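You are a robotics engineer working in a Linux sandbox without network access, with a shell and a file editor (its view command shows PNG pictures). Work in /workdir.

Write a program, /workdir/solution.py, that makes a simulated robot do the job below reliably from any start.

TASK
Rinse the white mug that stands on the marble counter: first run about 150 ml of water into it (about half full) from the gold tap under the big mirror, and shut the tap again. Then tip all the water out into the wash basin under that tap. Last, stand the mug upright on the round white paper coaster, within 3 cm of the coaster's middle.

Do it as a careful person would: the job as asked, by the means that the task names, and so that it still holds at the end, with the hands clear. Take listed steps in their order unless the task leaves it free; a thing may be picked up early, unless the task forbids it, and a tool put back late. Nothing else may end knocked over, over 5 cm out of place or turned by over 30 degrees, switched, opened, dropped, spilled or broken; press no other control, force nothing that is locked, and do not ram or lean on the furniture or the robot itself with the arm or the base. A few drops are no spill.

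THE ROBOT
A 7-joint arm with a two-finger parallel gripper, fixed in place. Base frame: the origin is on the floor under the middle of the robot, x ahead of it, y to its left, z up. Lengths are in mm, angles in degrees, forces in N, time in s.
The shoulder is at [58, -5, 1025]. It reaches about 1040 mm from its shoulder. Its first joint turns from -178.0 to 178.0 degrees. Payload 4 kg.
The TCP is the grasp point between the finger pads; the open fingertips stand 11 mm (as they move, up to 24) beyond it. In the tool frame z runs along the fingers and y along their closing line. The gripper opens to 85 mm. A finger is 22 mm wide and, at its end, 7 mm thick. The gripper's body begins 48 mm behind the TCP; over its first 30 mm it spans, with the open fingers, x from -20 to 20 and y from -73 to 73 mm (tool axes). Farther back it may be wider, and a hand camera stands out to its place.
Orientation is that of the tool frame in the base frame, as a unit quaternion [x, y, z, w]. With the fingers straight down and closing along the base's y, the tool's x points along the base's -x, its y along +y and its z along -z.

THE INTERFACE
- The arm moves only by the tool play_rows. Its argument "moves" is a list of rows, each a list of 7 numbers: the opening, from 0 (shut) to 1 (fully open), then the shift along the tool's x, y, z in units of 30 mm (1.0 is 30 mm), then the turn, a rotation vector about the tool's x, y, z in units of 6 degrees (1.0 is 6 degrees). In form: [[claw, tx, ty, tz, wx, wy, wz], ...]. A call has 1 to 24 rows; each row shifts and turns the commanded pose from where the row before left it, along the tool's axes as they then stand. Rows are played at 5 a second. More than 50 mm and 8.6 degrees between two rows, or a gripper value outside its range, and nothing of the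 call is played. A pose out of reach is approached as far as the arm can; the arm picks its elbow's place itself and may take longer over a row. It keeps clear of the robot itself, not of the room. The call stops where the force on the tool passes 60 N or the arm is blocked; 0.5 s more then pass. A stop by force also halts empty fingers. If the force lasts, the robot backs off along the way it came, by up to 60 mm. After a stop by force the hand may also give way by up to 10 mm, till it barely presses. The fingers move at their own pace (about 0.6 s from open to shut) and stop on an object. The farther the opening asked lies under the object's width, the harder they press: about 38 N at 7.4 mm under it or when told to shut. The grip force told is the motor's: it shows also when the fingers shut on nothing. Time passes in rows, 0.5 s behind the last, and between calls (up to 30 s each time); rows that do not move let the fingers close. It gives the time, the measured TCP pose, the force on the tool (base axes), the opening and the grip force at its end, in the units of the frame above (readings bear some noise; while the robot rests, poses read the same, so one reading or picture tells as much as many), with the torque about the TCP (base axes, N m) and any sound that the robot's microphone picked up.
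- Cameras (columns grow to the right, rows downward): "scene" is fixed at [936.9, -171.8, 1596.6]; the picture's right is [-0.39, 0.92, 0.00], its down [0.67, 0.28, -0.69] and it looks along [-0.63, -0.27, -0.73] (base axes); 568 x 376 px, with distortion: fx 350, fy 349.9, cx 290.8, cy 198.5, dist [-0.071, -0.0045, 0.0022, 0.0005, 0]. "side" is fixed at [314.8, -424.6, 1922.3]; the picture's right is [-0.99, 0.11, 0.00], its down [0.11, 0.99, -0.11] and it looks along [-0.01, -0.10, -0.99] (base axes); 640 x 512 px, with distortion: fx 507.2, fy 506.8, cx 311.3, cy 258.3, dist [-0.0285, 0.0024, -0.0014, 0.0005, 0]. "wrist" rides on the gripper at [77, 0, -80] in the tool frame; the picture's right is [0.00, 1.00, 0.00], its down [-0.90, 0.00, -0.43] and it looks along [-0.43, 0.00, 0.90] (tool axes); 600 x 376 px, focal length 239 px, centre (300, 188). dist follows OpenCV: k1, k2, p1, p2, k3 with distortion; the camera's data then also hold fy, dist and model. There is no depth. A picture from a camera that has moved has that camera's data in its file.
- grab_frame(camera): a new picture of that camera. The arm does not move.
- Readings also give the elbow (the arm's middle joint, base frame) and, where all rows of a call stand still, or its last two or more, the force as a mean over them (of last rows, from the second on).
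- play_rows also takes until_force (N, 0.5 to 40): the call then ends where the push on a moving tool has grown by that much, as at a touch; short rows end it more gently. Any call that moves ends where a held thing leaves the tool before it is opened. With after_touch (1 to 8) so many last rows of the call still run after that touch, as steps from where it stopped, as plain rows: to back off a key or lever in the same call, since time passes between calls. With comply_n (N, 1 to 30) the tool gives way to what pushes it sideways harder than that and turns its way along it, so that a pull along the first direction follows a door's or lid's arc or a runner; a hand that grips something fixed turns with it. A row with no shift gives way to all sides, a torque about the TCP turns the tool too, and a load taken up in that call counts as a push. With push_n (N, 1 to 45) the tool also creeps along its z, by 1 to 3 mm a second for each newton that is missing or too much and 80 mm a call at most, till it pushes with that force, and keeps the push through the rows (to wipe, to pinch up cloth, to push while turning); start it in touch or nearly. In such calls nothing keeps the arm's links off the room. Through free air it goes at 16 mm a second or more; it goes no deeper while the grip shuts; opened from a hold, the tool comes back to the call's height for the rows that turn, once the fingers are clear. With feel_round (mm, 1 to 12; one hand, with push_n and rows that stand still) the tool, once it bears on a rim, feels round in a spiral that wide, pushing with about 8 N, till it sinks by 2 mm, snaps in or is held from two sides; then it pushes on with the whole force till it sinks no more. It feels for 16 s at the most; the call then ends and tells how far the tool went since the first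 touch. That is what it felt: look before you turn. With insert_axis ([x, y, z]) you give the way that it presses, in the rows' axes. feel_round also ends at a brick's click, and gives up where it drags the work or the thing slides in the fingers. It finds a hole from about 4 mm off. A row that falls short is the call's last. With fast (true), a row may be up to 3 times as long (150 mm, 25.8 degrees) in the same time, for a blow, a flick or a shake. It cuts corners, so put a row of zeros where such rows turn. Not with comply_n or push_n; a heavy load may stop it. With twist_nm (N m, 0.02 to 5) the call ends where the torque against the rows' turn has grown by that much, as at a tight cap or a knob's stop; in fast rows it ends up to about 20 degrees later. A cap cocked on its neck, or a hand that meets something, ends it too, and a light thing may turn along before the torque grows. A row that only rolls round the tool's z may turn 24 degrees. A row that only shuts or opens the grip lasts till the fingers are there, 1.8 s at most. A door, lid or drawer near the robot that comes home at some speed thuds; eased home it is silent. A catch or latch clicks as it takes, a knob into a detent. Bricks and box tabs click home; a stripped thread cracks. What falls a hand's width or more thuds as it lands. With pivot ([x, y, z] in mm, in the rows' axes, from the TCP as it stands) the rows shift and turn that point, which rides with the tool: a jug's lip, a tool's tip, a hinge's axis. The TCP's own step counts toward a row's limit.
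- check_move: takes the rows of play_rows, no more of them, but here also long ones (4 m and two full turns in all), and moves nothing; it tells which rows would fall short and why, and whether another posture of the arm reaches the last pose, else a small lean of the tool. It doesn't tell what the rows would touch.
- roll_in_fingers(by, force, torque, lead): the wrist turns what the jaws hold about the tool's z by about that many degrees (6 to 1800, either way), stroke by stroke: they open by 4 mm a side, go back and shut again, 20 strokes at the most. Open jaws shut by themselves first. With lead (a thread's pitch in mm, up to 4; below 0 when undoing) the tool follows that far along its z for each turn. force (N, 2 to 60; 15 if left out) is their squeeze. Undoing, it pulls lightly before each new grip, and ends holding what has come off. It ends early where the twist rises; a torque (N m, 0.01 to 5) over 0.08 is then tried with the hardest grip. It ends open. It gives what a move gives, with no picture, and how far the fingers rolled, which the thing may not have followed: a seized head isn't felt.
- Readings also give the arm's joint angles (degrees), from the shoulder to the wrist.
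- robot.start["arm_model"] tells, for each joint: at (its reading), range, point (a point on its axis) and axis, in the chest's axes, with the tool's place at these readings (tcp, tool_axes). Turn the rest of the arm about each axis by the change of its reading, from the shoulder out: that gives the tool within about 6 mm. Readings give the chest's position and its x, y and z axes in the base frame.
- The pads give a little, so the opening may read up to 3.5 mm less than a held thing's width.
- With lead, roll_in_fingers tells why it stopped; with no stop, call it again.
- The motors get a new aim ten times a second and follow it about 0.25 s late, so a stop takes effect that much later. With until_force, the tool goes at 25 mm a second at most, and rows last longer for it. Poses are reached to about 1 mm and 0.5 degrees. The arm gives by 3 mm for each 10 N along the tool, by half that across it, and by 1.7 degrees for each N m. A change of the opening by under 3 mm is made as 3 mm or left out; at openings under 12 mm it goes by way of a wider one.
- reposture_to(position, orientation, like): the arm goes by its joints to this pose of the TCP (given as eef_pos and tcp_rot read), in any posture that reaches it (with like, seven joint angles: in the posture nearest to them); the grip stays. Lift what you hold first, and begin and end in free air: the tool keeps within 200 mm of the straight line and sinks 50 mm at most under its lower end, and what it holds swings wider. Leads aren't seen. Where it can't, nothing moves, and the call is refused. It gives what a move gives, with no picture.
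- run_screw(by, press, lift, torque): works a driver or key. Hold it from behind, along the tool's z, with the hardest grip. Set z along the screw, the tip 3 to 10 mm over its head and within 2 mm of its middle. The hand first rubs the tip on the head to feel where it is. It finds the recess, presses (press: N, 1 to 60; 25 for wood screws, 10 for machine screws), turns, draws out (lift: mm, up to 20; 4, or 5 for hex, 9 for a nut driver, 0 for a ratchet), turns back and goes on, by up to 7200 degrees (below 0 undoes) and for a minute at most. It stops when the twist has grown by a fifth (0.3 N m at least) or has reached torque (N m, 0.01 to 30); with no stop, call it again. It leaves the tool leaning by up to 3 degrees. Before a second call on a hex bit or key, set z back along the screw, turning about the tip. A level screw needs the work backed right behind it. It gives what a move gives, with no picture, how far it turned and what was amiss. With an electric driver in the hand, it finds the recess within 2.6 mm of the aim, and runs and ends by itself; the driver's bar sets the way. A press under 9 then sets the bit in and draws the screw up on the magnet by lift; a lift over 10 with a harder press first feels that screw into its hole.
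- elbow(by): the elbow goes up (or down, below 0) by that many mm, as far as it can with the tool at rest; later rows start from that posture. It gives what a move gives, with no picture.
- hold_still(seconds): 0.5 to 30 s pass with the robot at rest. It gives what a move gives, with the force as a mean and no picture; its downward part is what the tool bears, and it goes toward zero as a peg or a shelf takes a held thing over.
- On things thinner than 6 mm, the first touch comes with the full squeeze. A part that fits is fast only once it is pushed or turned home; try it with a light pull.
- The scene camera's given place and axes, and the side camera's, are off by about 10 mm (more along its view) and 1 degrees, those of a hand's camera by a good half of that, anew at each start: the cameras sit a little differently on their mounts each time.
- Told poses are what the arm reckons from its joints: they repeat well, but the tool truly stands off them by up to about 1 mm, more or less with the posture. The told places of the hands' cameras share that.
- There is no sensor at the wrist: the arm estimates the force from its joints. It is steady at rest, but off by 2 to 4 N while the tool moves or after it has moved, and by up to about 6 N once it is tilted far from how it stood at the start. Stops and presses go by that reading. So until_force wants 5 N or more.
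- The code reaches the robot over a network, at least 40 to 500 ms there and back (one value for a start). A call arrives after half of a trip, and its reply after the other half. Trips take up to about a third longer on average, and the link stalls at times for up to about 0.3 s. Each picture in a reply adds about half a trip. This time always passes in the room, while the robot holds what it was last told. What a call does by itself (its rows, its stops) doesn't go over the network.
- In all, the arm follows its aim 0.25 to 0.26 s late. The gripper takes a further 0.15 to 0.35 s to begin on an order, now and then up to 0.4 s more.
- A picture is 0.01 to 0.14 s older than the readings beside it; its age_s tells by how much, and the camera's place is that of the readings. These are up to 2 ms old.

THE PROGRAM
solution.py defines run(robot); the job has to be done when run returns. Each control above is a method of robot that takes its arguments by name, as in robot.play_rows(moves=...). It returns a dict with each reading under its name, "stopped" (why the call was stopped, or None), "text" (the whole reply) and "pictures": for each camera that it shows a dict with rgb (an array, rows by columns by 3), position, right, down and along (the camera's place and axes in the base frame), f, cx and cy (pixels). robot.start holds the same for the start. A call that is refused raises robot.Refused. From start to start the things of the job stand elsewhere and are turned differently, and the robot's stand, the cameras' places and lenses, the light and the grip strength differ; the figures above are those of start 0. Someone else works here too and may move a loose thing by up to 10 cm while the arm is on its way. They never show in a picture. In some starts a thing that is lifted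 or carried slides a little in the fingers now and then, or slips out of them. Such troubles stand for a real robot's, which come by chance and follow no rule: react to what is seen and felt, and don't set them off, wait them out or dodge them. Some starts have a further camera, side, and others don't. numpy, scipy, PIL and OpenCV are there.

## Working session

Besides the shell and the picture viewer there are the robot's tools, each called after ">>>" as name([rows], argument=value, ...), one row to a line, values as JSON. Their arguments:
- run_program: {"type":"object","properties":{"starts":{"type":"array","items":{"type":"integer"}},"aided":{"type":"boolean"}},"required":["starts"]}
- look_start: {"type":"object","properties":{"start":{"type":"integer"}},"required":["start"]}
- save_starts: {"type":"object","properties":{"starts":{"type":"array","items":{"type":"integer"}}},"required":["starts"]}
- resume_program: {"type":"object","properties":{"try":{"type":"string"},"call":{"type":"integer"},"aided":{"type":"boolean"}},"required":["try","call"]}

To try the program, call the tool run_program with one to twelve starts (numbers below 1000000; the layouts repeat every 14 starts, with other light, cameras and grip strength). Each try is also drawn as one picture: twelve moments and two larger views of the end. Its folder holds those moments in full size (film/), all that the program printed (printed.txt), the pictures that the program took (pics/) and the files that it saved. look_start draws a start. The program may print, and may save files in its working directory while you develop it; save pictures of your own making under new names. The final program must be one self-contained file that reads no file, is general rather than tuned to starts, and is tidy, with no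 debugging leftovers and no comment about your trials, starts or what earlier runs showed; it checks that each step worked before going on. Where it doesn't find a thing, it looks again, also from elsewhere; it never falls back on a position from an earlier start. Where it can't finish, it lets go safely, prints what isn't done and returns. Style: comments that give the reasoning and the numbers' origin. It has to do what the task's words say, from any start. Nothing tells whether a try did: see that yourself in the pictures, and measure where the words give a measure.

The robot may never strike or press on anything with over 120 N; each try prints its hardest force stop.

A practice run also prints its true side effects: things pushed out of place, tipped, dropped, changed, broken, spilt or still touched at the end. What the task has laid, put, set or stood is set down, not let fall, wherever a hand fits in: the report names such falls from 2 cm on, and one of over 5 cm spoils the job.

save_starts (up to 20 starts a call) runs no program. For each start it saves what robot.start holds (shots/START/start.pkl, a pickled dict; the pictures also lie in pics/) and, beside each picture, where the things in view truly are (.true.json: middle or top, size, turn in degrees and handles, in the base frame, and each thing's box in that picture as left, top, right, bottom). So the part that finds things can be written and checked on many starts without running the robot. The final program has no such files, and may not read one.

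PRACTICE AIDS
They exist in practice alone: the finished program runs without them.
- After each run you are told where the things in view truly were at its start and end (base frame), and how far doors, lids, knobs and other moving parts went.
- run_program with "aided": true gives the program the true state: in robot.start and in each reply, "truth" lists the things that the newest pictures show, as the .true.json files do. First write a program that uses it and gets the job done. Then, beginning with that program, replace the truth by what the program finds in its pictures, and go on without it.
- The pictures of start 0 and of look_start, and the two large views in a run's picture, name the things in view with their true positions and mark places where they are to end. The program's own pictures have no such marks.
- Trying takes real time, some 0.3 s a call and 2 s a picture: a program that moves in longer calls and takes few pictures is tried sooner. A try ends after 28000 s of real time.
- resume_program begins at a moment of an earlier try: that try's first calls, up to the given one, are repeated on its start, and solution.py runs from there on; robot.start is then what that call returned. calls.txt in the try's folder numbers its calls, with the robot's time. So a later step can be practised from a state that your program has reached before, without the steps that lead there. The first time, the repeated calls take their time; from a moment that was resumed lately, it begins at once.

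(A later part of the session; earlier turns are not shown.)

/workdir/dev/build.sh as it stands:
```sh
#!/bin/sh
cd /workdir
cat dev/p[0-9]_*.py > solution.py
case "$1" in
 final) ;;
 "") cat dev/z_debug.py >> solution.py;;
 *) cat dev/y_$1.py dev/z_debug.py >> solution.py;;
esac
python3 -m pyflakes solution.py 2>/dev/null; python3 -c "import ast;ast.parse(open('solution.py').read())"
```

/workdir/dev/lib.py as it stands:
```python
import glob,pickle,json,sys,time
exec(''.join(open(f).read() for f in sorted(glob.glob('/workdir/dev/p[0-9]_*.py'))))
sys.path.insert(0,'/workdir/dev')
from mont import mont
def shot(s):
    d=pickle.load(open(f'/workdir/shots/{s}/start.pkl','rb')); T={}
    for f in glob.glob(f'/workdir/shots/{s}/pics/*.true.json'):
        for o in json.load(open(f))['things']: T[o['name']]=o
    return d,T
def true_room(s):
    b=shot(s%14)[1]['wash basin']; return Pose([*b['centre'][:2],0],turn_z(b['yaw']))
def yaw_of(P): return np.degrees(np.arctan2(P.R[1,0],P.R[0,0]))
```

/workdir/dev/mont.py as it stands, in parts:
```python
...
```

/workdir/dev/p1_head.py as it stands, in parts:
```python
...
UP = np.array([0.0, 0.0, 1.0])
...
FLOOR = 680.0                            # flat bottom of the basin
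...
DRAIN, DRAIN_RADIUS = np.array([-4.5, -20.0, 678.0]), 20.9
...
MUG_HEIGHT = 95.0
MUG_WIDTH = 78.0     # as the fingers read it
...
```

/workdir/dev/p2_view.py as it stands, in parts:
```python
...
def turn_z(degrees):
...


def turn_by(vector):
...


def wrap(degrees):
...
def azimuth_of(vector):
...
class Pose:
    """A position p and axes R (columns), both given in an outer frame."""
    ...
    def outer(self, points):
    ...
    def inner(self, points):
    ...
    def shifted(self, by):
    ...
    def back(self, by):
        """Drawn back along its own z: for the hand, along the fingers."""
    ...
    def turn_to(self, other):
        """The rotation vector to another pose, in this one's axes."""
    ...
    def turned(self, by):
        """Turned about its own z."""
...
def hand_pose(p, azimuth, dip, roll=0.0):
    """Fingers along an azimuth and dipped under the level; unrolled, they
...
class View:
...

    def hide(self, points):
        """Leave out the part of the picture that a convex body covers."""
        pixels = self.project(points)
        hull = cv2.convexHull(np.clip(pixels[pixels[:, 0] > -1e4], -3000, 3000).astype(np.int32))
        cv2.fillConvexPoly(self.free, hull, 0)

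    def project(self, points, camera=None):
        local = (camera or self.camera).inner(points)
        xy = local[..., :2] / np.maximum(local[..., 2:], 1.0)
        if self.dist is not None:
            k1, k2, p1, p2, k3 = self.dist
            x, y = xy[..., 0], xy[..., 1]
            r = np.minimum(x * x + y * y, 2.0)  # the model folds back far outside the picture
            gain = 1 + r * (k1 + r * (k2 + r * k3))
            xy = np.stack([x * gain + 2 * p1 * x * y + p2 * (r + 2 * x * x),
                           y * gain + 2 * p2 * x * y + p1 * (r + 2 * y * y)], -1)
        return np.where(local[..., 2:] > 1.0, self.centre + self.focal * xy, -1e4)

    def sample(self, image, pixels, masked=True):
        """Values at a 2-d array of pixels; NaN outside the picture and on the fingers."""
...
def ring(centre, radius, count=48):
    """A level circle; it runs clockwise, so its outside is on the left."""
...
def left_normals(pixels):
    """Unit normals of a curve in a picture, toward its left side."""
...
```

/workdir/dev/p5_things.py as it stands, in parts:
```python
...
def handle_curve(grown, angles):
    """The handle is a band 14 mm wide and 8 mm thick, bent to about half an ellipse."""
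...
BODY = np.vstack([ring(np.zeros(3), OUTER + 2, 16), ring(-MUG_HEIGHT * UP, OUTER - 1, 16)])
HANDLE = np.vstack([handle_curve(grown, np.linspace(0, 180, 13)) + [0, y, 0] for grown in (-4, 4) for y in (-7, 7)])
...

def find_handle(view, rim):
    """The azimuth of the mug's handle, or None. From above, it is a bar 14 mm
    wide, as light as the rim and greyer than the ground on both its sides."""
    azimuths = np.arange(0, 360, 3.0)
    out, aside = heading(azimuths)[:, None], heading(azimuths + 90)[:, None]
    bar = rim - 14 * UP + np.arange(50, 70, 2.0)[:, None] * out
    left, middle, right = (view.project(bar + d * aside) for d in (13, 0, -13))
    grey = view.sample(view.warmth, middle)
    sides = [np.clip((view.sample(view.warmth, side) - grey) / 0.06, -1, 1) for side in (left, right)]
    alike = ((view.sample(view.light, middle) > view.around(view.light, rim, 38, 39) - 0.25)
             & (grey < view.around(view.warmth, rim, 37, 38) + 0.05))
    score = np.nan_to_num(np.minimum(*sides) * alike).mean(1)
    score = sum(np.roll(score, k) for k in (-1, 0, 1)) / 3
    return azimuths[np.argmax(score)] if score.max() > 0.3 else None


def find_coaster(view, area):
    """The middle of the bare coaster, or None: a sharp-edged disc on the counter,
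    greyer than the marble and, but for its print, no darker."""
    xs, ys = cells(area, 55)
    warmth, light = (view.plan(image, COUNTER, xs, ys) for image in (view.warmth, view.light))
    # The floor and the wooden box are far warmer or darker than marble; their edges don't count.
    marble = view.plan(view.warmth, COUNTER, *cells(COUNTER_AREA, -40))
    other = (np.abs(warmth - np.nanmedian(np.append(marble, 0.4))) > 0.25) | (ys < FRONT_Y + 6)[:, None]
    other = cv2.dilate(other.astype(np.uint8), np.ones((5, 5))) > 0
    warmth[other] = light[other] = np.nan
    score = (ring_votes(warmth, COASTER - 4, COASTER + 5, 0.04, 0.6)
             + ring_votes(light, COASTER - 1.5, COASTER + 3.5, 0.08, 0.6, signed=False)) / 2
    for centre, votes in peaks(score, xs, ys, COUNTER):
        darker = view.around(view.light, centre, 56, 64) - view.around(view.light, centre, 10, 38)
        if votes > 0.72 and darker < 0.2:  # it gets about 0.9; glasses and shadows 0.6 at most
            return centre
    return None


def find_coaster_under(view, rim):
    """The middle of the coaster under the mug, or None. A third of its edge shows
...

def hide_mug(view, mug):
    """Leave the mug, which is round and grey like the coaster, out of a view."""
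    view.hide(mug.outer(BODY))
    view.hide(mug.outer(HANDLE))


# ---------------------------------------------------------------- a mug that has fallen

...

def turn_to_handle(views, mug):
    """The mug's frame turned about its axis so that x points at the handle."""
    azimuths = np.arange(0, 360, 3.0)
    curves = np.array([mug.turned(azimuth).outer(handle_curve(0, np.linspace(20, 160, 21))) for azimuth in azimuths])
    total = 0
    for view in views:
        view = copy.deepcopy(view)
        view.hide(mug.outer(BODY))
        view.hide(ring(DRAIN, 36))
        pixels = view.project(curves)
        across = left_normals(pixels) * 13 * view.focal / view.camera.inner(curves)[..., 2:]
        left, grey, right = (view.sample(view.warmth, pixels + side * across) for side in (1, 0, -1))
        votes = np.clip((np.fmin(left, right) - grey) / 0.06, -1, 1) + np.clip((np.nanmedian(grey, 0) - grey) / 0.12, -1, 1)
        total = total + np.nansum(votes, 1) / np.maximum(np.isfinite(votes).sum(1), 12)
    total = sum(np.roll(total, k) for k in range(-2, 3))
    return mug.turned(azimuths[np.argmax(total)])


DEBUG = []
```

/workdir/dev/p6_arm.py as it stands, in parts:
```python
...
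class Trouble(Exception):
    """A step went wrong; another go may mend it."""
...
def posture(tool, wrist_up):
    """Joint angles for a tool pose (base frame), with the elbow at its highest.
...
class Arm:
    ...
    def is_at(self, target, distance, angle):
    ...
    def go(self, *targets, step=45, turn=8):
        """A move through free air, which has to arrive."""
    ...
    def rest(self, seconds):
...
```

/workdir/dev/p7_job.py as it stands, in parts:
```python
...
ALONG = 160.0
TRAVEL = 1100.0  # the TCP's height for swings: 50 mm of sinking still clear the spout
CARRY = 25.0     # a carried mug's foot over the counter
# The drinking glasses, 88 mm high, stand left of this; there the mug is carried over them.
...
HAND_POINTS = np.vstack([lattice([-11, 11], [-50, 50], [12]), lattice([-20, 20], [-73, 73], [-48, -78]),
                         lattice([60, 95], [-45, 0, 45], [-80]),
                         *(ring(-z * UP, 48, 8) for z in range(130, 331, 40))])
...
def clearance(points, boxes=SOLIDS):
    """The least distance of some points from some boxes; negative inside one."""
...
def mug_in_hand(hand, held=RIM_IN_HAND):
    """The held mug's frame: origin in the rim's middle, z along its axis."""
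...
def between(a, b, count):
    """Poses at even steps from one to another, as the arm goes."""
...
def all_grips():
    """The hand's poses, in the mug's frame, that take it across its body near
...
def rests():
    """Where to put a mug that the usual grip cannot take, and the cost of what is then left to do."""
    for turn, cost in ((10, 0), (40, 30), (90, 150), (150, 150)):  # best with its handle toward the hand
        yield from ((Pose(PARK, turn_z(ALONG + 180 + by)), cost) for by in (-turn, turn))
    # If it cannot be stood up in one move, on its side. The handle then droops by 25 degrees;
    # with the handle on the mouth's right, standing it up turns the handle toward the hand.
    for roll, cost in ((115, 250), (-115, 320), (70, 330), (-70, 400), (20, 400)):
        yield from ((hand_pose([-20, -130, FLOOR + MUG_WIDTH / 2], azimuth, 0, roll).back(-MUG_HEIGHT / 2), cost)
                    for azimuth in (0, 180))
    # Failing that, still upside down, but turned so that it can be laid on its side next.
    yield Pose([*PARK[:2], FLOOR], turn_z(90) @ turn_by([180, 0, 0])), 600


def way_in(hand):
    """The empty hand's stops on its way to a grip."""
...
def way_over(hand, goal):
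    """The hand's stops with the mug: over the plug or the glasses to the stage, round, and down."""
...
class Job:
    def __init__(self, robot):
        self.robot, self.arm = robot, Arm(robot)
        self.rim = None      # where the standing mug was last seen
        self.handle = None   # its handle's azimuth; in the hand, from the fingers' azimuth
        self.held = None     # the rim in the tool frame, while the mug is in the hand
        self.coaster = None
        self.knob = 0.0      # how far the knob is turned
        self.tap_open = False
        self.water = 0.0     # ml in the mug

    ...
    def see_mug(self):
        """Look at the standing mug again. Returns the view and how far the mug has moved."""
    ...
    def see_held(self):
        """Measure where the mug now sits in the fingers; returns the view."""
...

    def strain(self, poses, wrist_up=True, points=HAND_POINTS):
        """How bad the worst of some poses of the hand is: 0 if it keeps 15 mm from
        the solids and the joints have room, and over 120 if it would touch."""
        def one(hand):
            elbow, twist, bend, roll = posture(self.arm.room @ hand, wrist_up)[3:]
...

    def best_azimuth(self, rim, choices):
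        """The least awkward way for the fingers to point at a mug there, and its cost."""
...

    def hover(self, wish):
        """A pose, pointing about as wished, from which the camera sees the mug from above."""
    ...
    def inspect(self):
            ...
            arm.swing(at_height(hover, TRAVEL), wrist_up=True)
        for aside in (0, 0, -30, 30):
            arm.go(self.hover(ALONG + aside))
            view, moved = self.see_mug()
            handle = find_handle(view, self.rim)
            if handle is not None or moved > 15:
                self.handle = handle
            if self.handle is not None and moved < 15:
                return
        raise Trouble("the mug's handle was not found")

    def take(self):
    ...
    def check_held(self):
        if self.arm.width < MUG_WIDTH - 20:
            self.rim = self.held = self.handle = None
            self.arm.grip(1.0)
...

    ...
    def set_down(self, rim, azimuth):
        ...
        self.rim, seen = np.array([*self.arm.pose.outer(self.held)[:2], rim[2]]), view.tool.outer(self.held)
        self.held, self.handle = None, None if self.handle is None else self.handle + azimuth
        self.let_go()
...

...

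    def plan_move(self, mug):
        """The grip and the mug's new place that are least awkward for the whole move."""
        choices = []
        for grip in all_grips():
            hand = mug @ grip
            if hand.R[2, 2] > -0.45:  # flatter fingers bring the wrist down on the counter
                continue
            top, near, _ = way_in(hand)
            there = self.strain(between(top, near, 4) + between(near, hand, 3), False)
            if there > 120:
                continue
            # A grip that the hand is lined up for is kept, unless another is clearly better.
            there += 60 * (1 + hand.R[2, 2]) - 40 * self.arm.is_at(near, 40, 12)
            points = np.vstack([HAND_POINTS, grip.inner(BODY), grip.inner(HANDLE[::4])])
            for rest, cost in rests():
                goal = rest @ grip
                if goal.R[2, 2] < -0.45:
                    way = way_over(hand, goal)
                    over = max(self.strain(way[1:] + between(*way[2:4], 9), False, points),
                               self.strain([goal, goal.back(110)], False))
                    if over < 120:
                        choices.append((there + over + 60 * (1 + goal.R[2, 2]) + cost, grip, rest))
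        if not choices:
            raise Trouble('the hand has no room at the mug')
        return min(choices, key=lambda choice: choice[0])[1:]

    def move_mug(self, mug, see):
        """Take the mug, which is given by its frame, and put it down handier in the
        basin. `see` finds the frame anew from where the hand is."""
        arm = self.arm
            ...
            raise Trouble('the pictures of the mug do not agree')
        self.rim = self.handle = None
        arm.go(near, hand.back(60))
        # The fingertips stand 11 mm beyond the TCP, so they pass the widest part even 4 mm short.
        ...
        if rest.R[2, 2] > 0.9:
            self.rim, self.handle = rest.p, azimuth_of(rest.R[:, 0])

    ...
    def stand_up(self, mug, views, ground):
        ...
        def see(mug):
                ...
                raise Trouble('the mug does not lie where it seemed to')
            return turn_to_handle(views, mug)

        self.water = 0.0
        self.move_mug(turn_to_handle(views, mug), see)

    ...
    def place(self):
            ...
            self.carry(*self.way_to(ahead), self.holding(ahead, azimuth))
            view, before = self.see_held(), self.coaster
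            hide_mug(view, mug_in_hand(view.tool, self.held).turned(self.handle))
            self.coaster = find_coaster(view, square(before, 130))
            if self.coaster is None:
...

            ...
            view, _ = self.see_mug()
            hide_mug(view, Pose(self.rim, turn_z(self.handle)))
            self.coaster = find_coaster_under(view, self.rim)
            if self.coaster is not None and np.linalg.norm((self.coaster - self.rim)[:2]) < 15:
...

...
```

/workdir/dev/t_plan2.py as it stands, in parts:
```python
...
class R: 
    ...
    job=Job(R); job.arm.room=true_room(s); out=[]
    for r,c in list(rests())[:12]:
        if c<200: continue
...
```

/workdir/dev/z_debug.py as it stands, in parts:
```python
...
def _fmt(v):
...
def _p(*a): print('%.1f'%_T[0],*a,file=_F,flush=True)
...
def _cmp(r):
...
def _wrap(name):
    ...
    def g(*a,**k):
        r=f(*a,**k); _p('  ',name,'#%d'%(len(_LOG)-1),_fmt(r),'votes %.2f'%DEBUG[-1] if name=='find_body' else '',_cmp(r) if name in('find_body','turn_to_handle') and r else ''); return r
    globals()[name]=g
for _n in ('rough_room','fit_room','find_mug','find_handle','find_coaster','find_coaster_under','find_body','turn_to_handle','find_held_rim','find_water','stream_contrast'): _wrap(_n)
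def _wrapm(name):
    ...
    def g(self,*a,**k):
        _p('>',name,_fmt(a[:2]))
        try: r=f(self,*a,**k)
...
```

```bash
cd /workdir && python3 - <<'E'
s=open('dev/p2_view.py').read()
a=s.index('    def hide(self'); b=s.index('    def project(')
s=s[:a]+'''    def without(self, *bodies):
        """The view less what some convex bodies, each given by points, cover of it."""
        view = copy.copy(self)
        view.free = self.free.copy()
        for pixels in map(self.project, bodies):
            pixels = np.clip(pixels[pixels[:, 0] > -1e4], -3000, 3000).astype(np.int32)
            if len(pixels):
                cv2.fillConvexPoly(view.free, cv2.convexHull(pixels), 0)
        return view

'''+s[b:]
open('dev/p2_view.py','w').write(s)

s=open('dev/p5_things.py').read()
a=s.index('def find_handle(view, rim)'); b=s.index('def find_coaster(')
s=s[:a]+'''def find_handle(views, mug):
    """The handle's azimuth about the axis of the mug's frame, and whether it clearly
    beats all others. Shadows and sheens are grey too, but only the handle has two sharp edges."""
    azimuths = np.arange(0, 360, 3.0)
    curves = np.array([mug.turned(azimuth).outer(handle_curve(0, np.linspace(20, 160, 21))) for azimuth in azimuths])
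    votes = []
    for view in views:
        view = view.without(mug.outer(BODY), ring(DRAIN, 36))
        pixels = view.project(curves)
        across = left_normals(pixels) * view.focal / np.maximum(view.camera.inner(curves)[..., 2:], 1.0)  # 1 mm
        slope = np.hypot(*np.gradient(view.light)) + 1.5 * np.hypot(*np.gradient(view.warmth))
        edges = [np.fmax.reduce([view.sample(slope, pixels + side * by * across) for by in range(4, 13, 2)])
                 for side in (-1, 1)]
        warmth = view.sample(view.warmth, pixels)
        greyer = np.ma.median(np.ma.masked_invalid(warmth), 0).filled(np.nan) - warmth
        votes.append(np.clip(greyer / 0.2, -1, 1) * np.minimum(np.fmin(*edges) / 0.1, 1))
    votes = np.hstack(votes)
    score = np.nansum(votes, 1) / np.maximum(np.isfinite(votes).sum(1), 9 * len(views))
    score = sum(np.roll(score, k) for k in range(-2, 3)) / 5
    best = azimuths[np.argmax(score)]
    return best, score[np.abs(wrap(azimuths - best)) > 40].max() < 0.65 * score.max() and score.max() > 0.25


'''+s[b:]
a=s.index('def turn_to_handle'); b=s.index('DEBUG = []')
s=s[:a]+s[b:]
a=s.index('def hide_mug'); b=s.index('# ---------------------------------------------------------------- a mug that has fallen')
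s=s[:a]+'''def without_mug(view, mug):
    """The view less the mug, which is round and grey like the coaster."""
    return view.without(mug.outer(BODY), mug.outer(HANDLE))


'''+s[b:]
open('dev/p5_things.py','w').write(s)

s=open('dev/p7_job.py').read()
s=s.replace('''        for aside in (0, 0, -30, 30):
            arm.go(self.hover(ALONG + aside))
            view, moved = self.see_mug()
            handle = find_handle(view, self.rim)
            if handle is not None or moved > 15:
                self.handle = handle
            if self.handle is not None and moved < 15:
                return
        raise Trouble("the mug's handle was not found")
''','''        views = []
        for aside in (0, -25, 25, 0):
            arm.go(self.hover(ALONG + aside))
            view, moved = self.see_mug()
            views = views + [view] if moved < 5 else [view]
            self.handle, clear = find_handle(views, Pose(self.rim, np.eye(3)))
            if clear and moved < 15:
                return
''')
s=s.replace('''            view, before = self.see_held(), self.coaster
            hide_mug(view, mug_in_hand(view.tool, self.held).turned(self.handle))
            self.coaster''','''            view, before = self.see_held(), self.coaster
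            view = without_mug(view, mug_in_hand(view.tool, self.held).turned(self.handle))
            self.coaster''')
s=s.replace('''            hide_mug(view, Pose(self.rim, turn_z(self.handle)))
            self.coaster = find_coaster_under(view, self.rim)''','''            self.coaster = find_coaster_under(without_mug(view, Pose(self.rim, turn_z(self.handle))), self.rim)''')
s=s.replace("return turn_to_handle(views, mug)","return mug.turned(find_handle(views, mug)[0])")
s=s.replace("self.move_mug(turn_to_handle(views, mug), see)","self.move_mug(mug.turned(find_handle(views, mug)[0]), see)")
s=s.replace("self.held, self.handle = None, None if self.handle is None else self.handle + azimuth","self.held, self.handle = None, self.handle + azimuth")
s=s.replace("            self.handle = None\n            regions","            regions")
s=s.replace("self.rim = self.handle = None\n        arm.go(near","self.rim = None\n        arm.go(near")
s=s.replace("self.rim = self.held = self.handle = None","self.rim = self.held = None")
s=s.replace('''            self.rim, self.handle = rest.p, azimuth_of(rest.R[:, 0])''','''            self.rim = rest.p''')
s=s.replace("CARRY = 25.0     # a carried mug's foot over the counter","CARRY = 35.0     # a carried mug's foot over the counter: as much as it can slide in the fingers")
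a=s.index('    def strain(self'); b=s.index('    def best_azimuth')
s=s[:a]+'''    def strain(self, way, wrist_up=True, points=HAND_POINTS):
        """How bad the worst pose on a way of the hand is: 0 if it keeps 15 mm from
        the solids and the joints have room, and over 120 if it would touch."""
        elbow, twist, bend, roll = np.array([posture(self.arm.room @ hand, wrist_up)[3:] for hand in way]).T
        roll = np.degrees(np.unwrap(np.radians(roll)))  # the last joint cannot turn right round
        cost = 3 * max(0, 35 - min(elbow), max(elbow) - 132) + 10 * max(0, *(abs(roll) - 160), *(abs(bend) - 112))
        if not wrist_up:  # a straight wrist spins the joints on both its sides
            cost += 4 * max(0, 20 - min(bend), *(abs(twist) - 140))
        return cost + 8 * max(0, 15 - clearance(np.vstack([hand.outer(points) for hand in way])))

'''+s[b:]
s=s.replace('''                    way = way_over(hand, goal)
                    over = max(self.strain(way[1:] + between(*way[2:4], 9), False, points),
                               self.strain([goal, goal.back(110)], False))
                    if over < 120:
                        choices.append((there + over + 60 * (1 + goal.R[2, 2]) + cost, grip, rest))''','''                    way, turn = way_over(hand, goal), np.linalg.norm(hand.turn_to(goal))
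                    over = max(self.strain([*way[:2], *between(*way[2:4], 9), way[4]], False, points),
                               self.strain([goal, goal.back(110)], False))
                    if over < 120 and turn < 170:  # beyond that, it is unsure which way round it goes
                        choices.append((there + over + 60 * (1 + goal.R[2, 2]) + turn / 5 + cost, grip, rest))''')
open('dev/p7_job.py','w').write(s)
s=open('dev/z_debug.py').read()
s=s.replace("'find_body','turn_to_handle',","'find_body',").replace("if name in('find_body','turn_to_handle') and r else ''","if name=='find_body' and r else _cmp(a[1].turned(r[0])) if name=='find_handle' else ''")
s=s.replace("_p('>',name,_fmt(a[:2]))","_p('>',name,_fmt(a[:1] if name in('stand_up','move_mug') else a[:2]))")
open('dev/z_debug.py','w').write(s)
E
cd dev; python3 t_plan2.py | cut -c1-150;  python3 t_plan.py 70; cat > t_x.py <<'E'
from t_h import *
bad=0;unc=0
for k,r,ids,vs,M in D:
    a,c=find_handle(vs,M); bad+=abs(wrap(a))>9; unc+=not c
print(bad,unc,len(D))
E
python3 t_x.py; cd ..; dev/build.sh drop
```

```text
0 [ 113. -619.] lay0->up-10 lay180+>up-10 lay0+>up+90 lay180->up-90 | lay lay lay lay lay lay
1 [-117. -530.] lay0->up-40 lay180+>up+150 lay0+>up+40 lay180->up-90 | lay lay lay lay lay lay
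2 [ 226. -616.] lay0->up-10 lay180+>up-10 lay0+>up+90 lay180->lay180- | lay lay lay lay lay lay
3 [ 213. -569.] lay0->up-10 lay180+>up-10 lay0+>up+90 lay180->up-90 | lay lay lay lay lay lay
4 [ 213. -669.] lay0->up-10 lay180+>lay180+ lay0+>up+90 lay180->lay180- | lay lay lay lay lay lay
5 [ 163. -669.] lay0->up-10 lay180+>up-10 lay0+>up+90 lay180->lay180- | lay lay lay lay lay lay
6 [ 163. -669.] lay0->up-10 lay180+>up-10 lay0+>up+90 lay180->lay180- | lay lay lay lay lay lay
7 [ 263. -569.] lay0->up-10 lay180+>up-10 lay0+>up+90 lay180->lay180- | lay lay lay lay lay lay
8 [ -74. -516.] lay0->up-40 lay180+>up+150 lay0+>up+40 lay180->up-90 | lay lay lay lay lay lay
9 [ 213. -669.] lay0->up-10 lay180+>lay180+ lay0+>up+90 lay180->lay180- | lay lay lay lay lay lay
10 [ 113. -619.] lay0->up-10 lay180+>up-10 lay0+>up+90 lay180->up-90 | lay lay lay lay lay lay
11 [ 163. -619.] lay0->up-10 lay180+>up-10 lay0+>up+90 lay180->up-90 | lay lay lay lay lay lay
12 [  76. -566.] lay0->up-10 lay180+>up-10 lay0+>up+40 lay180->up-90 | lay lay lay lay lay lay
13 [ 163. -619.] lay0->up-10 lay180+>up-10 lay0+>up+90 lay180->up-90 | lay lay lay lay lay lay
240
3 tilt [-36. -10. 737.] [-0.4  0.1  0.9]
9 lying [ 138. -168.  719.] [-1.  -0.2  0. ]
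11 lying [  3. -86. 719.] [ 0. -1.  0.]
12 down [-99.  -2. 728.] [-0. -0. -1.]
8 down [153. -80. 728.] [-0. -0. -1.]
[('t', 46.64565348625183), ((np.str_('counter'), 'lay'), 3), ((np.str_('counter'), 'up+10'), 1), ((np.str_('counter'), 'up+90'), 5), ((np.str_('down'), 'NONE'), 2), ((np.str_('down'), 'lay'), 12), ((np.str_('lying'), 'NONE'), 2), ((np.str_('lying'), 'lay'), 21), ((np.str_('lying'), 'up+10'), 3), ((np.str_('lying'), 'up+150'), 1), ((np.str_('lying'), 'up+90'), 3), ((np.str_('tilt'), 'NONE'), 1), ((np.str_('tilt'), 'up+10'), 7), ((np.str_('up'), 'up+10'), 9)]
0 0 67
```

```bash
cd /workdir && python3 - <<'E'
s=open('dev/p7_job.py').read()
a=s.index("    # If it cannot be stood up in one move"); b=s.index("    # Failing that, still")
s=s[:a]+'''    # If it cannot be stood up in one move, on its side, best with its mouth toward the hand.
    # The handle then droops by 25 degrees; from any other angle it rolls there.
    for azimuth, far in ((-15, 0), (15, 0), (180, 160)):
        for roll, cost in ((115, 250), (-115, 300), (70, 330), (-70, 380), (20, 400)):
            yield hand_pose([-20, -130, FLOOR + MUG_WIDTH / 2], azimuth, 0, roll).back(-MUG_HEIGHT / 2), cost + far
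'''+s[b:]
s=s.replace("turn_by([180, 0, 0])), 600","turn_by([180, 0, 0])), 700")
open('dev/p7_job.py','w').write(s)
E
cd dev; sed -i 's/in list(rests())\[:12\]:/in [list(rests())[i] for i in (8,9,13,14,18,19)]:/' t_plan2.py; python3 t_plan2.py | cut -c1-150; cat > t_x.py <<'E'
from lib import *
class R: 
    start=shot(0)[0]
def why(s,m):
    job=Job(R); job.arm.room=true_room(s); out=[]
    for g in all_grips():
        h=m@g
        if h.R[2,2]>-0.45: continue
        top,near,_=way_in(h); way=between(top,near,4)+between(near,h,3)
        q=np.array([posture(job.arm.room@p,False)[3:] for p in way])
        best=min([(job.strain([*way_over(h,r@g)[:2],*between(*way_over(h,r@g)[2:4],9),way_over(h,r@g)[4]],False,np.vstack([HAND_POINTS,g.inner(BODY),g.inner(HANDLE[::4])]))) for r,c in rests() if (r@g).R[2,2]<-.45]+[999])
        out.append((max(best,job.strain(way,False)),job.strain(way,False),best,azimuth_of(h.R[:,2]),-np.degrees(np.arcsin(h.R[2,2])),min(clearance(p.outer(HAND_POINTS)) for p in way),*q[0],*q[-1]))
    print(len(out)); print(np.array(sorted(out)[:4]).round().astype(int))
np.set_printoptions(linewidth=200)
for roll in (115,-115): why(11,hand_pose([3,-86,719],-90,0,roll).back(-47.5))
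for a in (0,120,240): why(3,hand_pose([-36,-10,737],165,-66,a).back(-47.5))
E
python3 t_x.py
```

```text
0 [ 113. -619.] lay-15->up-10 lay-15+>lay-15+ lay15->up-10 lay15+>up+90 lay180+>up-10 lay180->up-90 | lay lay lay lay lay lay
1 [-117. -530.] lay-15->up-40 lay-15+>up+40 lay15->up-40 lay15+>up+40 lay180+>up+150 lay180->up-90 | lay lay lay lay lay lay
2 [ 226. -616.] lay-15->up-10 lay-15+>lay-15+ lay15->up-10 lay15+>up+90 lay180+>up-10 lay180->lay15+ | lay lay lay lay lay lay
3 [ 213. -569.] lay-15->up-10 lay-15+>lay-15+ lay15->up-10 lay15+>up+90 lay180+>up-10 lay180->up-90 | lay lay lay lay lay lay
4 [ 213. -669.] lay-15->up-10 lay-15+>lay-15+ lay15->up-10 lay15+>up+90 lay180+>up-10 lay180->lay15+ | lay lay lay lay lay lay
5 [ 163. -669.] lay-15->up-10 lay-15+>lay-15+ lay15->up-10 lay15+>up+90 lay180+>up-10 lay180->lay15+ | lay lay lay lay lay lay
6 [ 163. -669.] lay-15->up-10 lay-15+>lay-15+ lay15->up-10 lay15+>up+90 lay180+>up-10 lay180->lay15+ | lay lay lay lay lay lay
7 [ 263. -569.] lay-15->up-10 lay-15+>lay-15+ lay15->up-10 lay15+>up+90 lay180+>up-10 lay180->lay15+ | lay lay lay lay lay lay
8 [ -74. -516.] lay-15->up-40 lay-15+>up+40 lay15->up-40 lay15+>up+40 lay180+>up+150 lay180->up-90 | lay lay lay lay lay lay
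9 [ 213. -669.] lay-15->up-10 lay-15+>lay-15+ lay15->up-10 lay15+>up+90 lay180+>up-10 lay180->lay15+ | lay lay lay lay lay lay
10 [ 113. -619.] lay-15->up-10 lay-15+>lay-15+ lay15->up-10 lay15+>up+90 lay180+>up-10 lay180->up-90 | lay lay lay lay lay lay
11 [ 163. -619.] lay-15->up-10 lay-15+>lay-15+ lay15->up-10 lay15+>up+90 lay180+>up-10 lay180->up-90 | lay lay lay lay lay lay
12 [  76. -566.] lay-15->up-10 lay-15+>lay-15+ lay15->up-10 lay15+>up+40 lay180+>up-10 lay180->up-90 | lay lay lay lay lay lay
13 [ 163. -619.] lay-15->up-10 lay-15+>lay-15+ lay15->up-10 lay15+>up+90 lay180+>up-10 lay180->up-90 | lay lay lay lay lay lay
48
[[  99   99   26 -180   70    3   80  -20   79  -12   92  -34   37   22]
 [  99   99   43  180   70    3   80  -20   79  -12   83  -30   43   17]
 [ 118  118  109 -180   85   29   72   -5   86  156   89   -8   37  172]
 [ 141  141  133  118   52   12  111   -1   33  -33  125 -163   36  145]]
48
[[   0    0    0    0   70   16   58   16  103  -36   67   21   61  -38]
 [   0    0    0    0   85   29   66    4   92  150   85    7   43  155]
 [   0    0    0   82   57   20  100   31   56  -56  118  131   25 -156]
 [  28   28    0   62   52   12   94   40   70  -58  111   96   34 -122]]
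67
[[ 17  17   0  51  72  13  78  18  84 -16  76  24  45 -16]
 [ 37  37  11  16  50  18  61  32 109 -93  46  36  83 -94]
 [ 73  37  73  16  50  18  61  32 109  87  46  36  83  86]
 [ 84  84  64  51  72  13  78  18  84 164  76  24  45 164]]
88
[[ 125    0  125   24   53   34   66   31  103  100   57   37   72   96]
 [ 125    0  125   38   62   21   75   27   91  -51   71   35   55  -56]
 [ 125    0  125   38   62   28   75   27   91  129   71   35   55  124]
 [ 125    0  125   41   35   16   82   48   97  -93   71   61   69 -108]]
88
[[   0    0    0   24   53   26   66   31  103  -80   57   37   72  -84]
 [   0    0    0   31   57   24   71   30   96  -66   65   37   63  -71]
 [   0    0    0   38   62   21   75   27   91  -51   71   35   55  -56]
 [   0    0    0   41   35   16   82   48   97  -93   71   61   69 -108]]
```

```bash
cd /workdir && python3 - <<'E'
s=open('dev/p7_job.py').read()
s=s.replace("((-15, 0), (15, 0), (180, 160))","((0, 0), (20, 0), (180, 160))")
a=s.index('    def plan_move(self'); b=s.index('    def move_mug(self')
s=s[:a]+'''    def plan_move(self, mug):
        """The grip and the mug's new place that are least awkward for the whole move."""
        choices = []
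        for grip in all_grips():
            hand = mug @ grip
            if hand.R[2, 2] > -0.45:  # flatter fingers bring the wrist down on the counter
                continue
            top, near, _ = way_in(hand)
            there = self.strain([*between(top, near, 4), hand.back(60), hand, hand.shifted(40 * UP)], False)
            if there > 120:
                continue
            # A grip that the hand is lined up for is kept, unless another is clearly better.
            there += 60 * (1 + hand.R[2, 2]) - 40 * self.arm.is_at(near, 40, 12)
            points = np.vstack([HAND_POINTS, grip.inner(BODY), grip.inner(HANDLE[::4])])
            for rest, cost in rests():
                goal = rest @ grip
                turn = np.linalg.norm(hand.turn_to(goal))
                # Beyond 170 degrees it is unsure which way round the hand goes.
                if goal.R[2, 2] < -0.45 and turn < 170 and turn + np.linalg.norm(goal.p - hand.p) > 30:
                    _, aside, before, after, above = way_over(hand, goal)
                    over = max(self.strain([aside, *between(before, after, 9), above], False, points),
                               self.strain([goal, goal.back(110)], False))
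                    if over < 120:
                        choices.append((there + over + 60 * (1 + goal.R[2, 2]) + turn / 5 + cost, grip, rest))
        if not choices:
            raise Trouble('the hand has no room at the mug')
        return min(choices, key=lambda choice: choice[0])[1:]

'''+s[b:]
open('dev/p7_job.py','w').write(s)
E
cd dev; python3 t_plan2.py | cut -c1-150 & python3 t_plan.py 120 > /tmp/o; wait; cat /tmp/o; cd ..; dev/build.sh drop
```

```text
0 [ 113. -619.] lay0->up-10 lay0+>up+90 lay20->up-10 lay20+>up+90 lay180+>up-10 lay180->up-90 | lay lay lay lay lay lay
1 [-117. -530.] lay0->up-40 lay0+>up+40 lay20->up-40 lay20+>up+40 lay180+>up+150 lay180->up-90 | lay lay lay lay lay lay
2 [ 226. -616.] lay0->up-10 lay0+>up+90 lay20->up-10 lay20+>up-90 lay180+>up-10 lay180->lay20+ | lay lay lay lay lay lay
3 [ 213. -569.] lay0->up-10 lay0+>up+90 lay20->up-10 lay20+>up+90 lay180+>up-10 lay180->up-90 | lay lay lay lay lay lay
4 [ 213. -669.] lay0->up-10 lay0+>up+90 lay20->up-10 lay20+>up-90 lay180+>up-10 lay180->lay20+ | lay lay lay lay lay lay
5 [ 163. -669.] lay0->up-10 lay0+>up+90 lay20->up-10 lay20+>up+90 lay180+>up-10 lay180->lay20+ | lay lay lay lay lay lay
6 [ 163. -669.] lay0->up-10 lay0+>up+90 lay20->up-10 lay20+>up+90 lay180+>up-10 lay180->lay20+ | lay lay lay lay lay lay
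7 [ 263. -569.] lay0->up-10 lay0+>up+90 lay20->up-10 lay20+>up-90 lay180+>up-10 lay180->lay20+ | lay lay lay lay lay lay
8 [ -74. -516.] lay0->up-40 lay0+>up+40 lay20->up-40 lay20+>up+40 lay180+>up+150 lay180->up-90 | lay lay lay lay lay lay
9 [ 213. -669.] lay0->up-10 lay0+>up+90 lay20->up-10 lay20+>up-90 lay180+>up-10 lay180->lay20+ | lay lay lay lay lay lay
10 [ 113. -619.] lay0->up-10 lay0+>up+90 lay20->up-10 lay20+>up+90 lay180+>up-10 lay180->up-90 | lay lay lay lay lay lay
11 [ 163. -619.] lay0->up-10 lay0+>up+90 lay20->up-10 lay20+>up+90 lay180+>up-10 lay180->up-90 | lay lay lay lay lay lay
12 [  76. -566.] lay0->up-10 lay0+>up+40 lay20->up-10 lay20+>up+40 lay180+>up-10 lay180->up-90 | lay lay lay lay lay lay
13 [ 163. -619.] lay0->up-10 lay0+>up+90 lay20->up-10 lay20+>up+90 lay180+>up-10 lay180->up-90 | lay lay lay lay lay lay
240
9 lying [ 138. -168.  719.] [-1.  -0.2  0. ]
12 down [-99.  -2. 728.] [-0. -0. -1.]
8 down [153. -80. 728.] [-0. -0. -1.]
6 lying [ 63. -29. 719.] [-0.6  0.8  0. ]
3 tilt [-16.  11. 737.] [-0.1  0.4  0.9]
7 tilt [ 17.   5. 737.] [0.3 0.3 0.9]
[('t', 89.28120541572571), ((np.str_('counter'), 'lay'), 9), ((np.str_('counter'), 'up+10'), 1), ((np.str_('counter'), 'up+90'), 6), ((np.str_('down'), 'NONE'), 2), ((np.str_('down'), 'lay'), 18), ((np.str_('lying'), 'NONE'), 2), ((np.str_('lying'), 'lay'), 42), ((np.str_('lying'), 'up+10'), 5), ((np.str_('lying'), 'up+150'), 1), ((np.str_('lying'), 'up+40'), 1), ((np.str_('lying'), 'up+90'), 4), ((np.str_('tilt'), 'NONE'), 2), ((np.str_('tilt'), 'up+10'), 12), ((np.str_('up'), 'up+10'), 14), ((np.str_('up'), 'up+40'), 1)]
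```

```bash
cd /workdir; ls; ls dev; cat dev/build.sh; wc -l dev/p*.py; cat dev/p1_head.py
```

```text
dev
pics
runs
shots
solution.py
start0
view
base.py
build.sh
e1.py
e2.py
e3.py
e4.py
e5.py
fits.pkl
geo.py
kin.py
lib.py
mont.py
mounts.pkl
old_p5_v2.txt
old_p7_v1.txt
old_p7_v2.txt
p1_head.py
p2_view.py
p3_room.py
p4_fit.py
p5_things.py
p6_arm.py
p7_job.py
show.py
sum_rough.py
t_bundle.py
t_drain.py
t_find.py
t_fit.py
t_h.py
t_plan.py
t_plan2.py
t_pose.py
t_rim.py
t_rough.py
t_run.py
t_x.py
tr.sh
y_drop.py
z_debug.py
#!/bin/sh
cd /workdir
cat dev/p[0-9]_*.py > solution.py
case "$1" in
 final) ;;
 "") cat dev/z_debug.py >> solution.py;;
 *) cat dev/y_$1.py dev/z_debug.py >> solution.py;;
esac
python3 -m pyflakes solution.py 2>/dev/null; python3 -c "import ast;ast.parse(open('solution.py').read())"
   55 dev/p1_head.py
  191 dev/p2_view.py
   86 dev/p3_room.py
   70 dev/p4_fit.py
  271 dev/p5_things.py
  137 dev/p6_arm.py
  641 dev/p7_job.py
 1451 total
"""Rinse the white mug under the gold tap and stand it on the paper coaster.

The plug in the drain stands on edge right under the tap, so the mug cannot be
stood there. With one hand the order is therefore: open the tap, hold the mug in
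the stream, stand it aside in the basin, shut the tap, take the mug again, tip
it out and stand it on the coaster.

Places are given in the room's frame, which is found anew from the pictures:
its origin is on the floor under the basin, x runs to the right along the
counter, y toward the mirror and z up. Lengths are in mm, angles in degrees.
"""
import copy

import cv2
import numpy as np
from scipy.ndimage import maximum_filter
from scipy.optimize import least_squares
from scipy.spatial.transform import Rotation

UP = np.array([0.0, 0.0, 1.0])

# The build of the washstand, triangulated from wrist pictures to about 1 mm.
COUNTER = 820.0                          # top of the marble
SEAM = 800.7                             # dark line where the basin meets the marble
FLOOR = 680.0                            # flat bottom of the basin
FRONT_Y = -368.3                         # front edge of the counter
JOINT_X = 372.0                          # dark joint between two slabs
OPENING = (-256.7, 256.7, -255.0, 77.0)  # cut-out for the basin: x from, to, y from, to
DRAIN, DRAIN_RADIUS = np.array([-4.5, -20.0, 678.0]), 20.9
KNOB = np.array([111.0, 174.0, 881.0])   # square, 50 mm wide; opens anticlockwise
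STREAM = np.array([11.0, 2.0, 0.0])      # the water falls straight down here
SPOUT_TOP = 1000.0

# What the hand and the mug must keep out of: x from, to, y from, to, z from, to.
SOLIDS = np.array([
    (-2000, -240, FRONT_Y, 300, 0, COUNTER),  # the counter around the basin,
    (240, 2000, FRONT_Y, 300, 0, COUNTER),    # with its walls' inward slope added
    (-240, 240, FRONT_Y, -243, 0, COUNTER),
    (-240, 240, 65, 300, 0, COUNTER),
    (-240, 240, FRONT_Y, 300, 0, FLOOR),
    (-632, -334, 38, 290, 0, 925),            # bamboo box with its drawer knob
    (-12, 32, -17, 200, 930, SPOUT_TOP)])     # spout

# Where loose things can stand: x from, to, y from, to.
COUNTER_AREA = (-820, -270, -370, 40)
BASIN_AREA = (-210, 210, -215, 35)

# The mug and the coaster, measured in the same way.
MUG_HEIGHT = 95.0
MUG_WIDTH = 78.0     # as the fingers read it
MOUTH, OUTER = 36.5, 40.0  # inner and outer radius of the rim
BORE, DEPTH = 34.0, 86.0  # inner radius lower down, and the bottom's depth under the rim
COASTER = 49.0       # radius

WATER = 150.0        # ml, as asked
```

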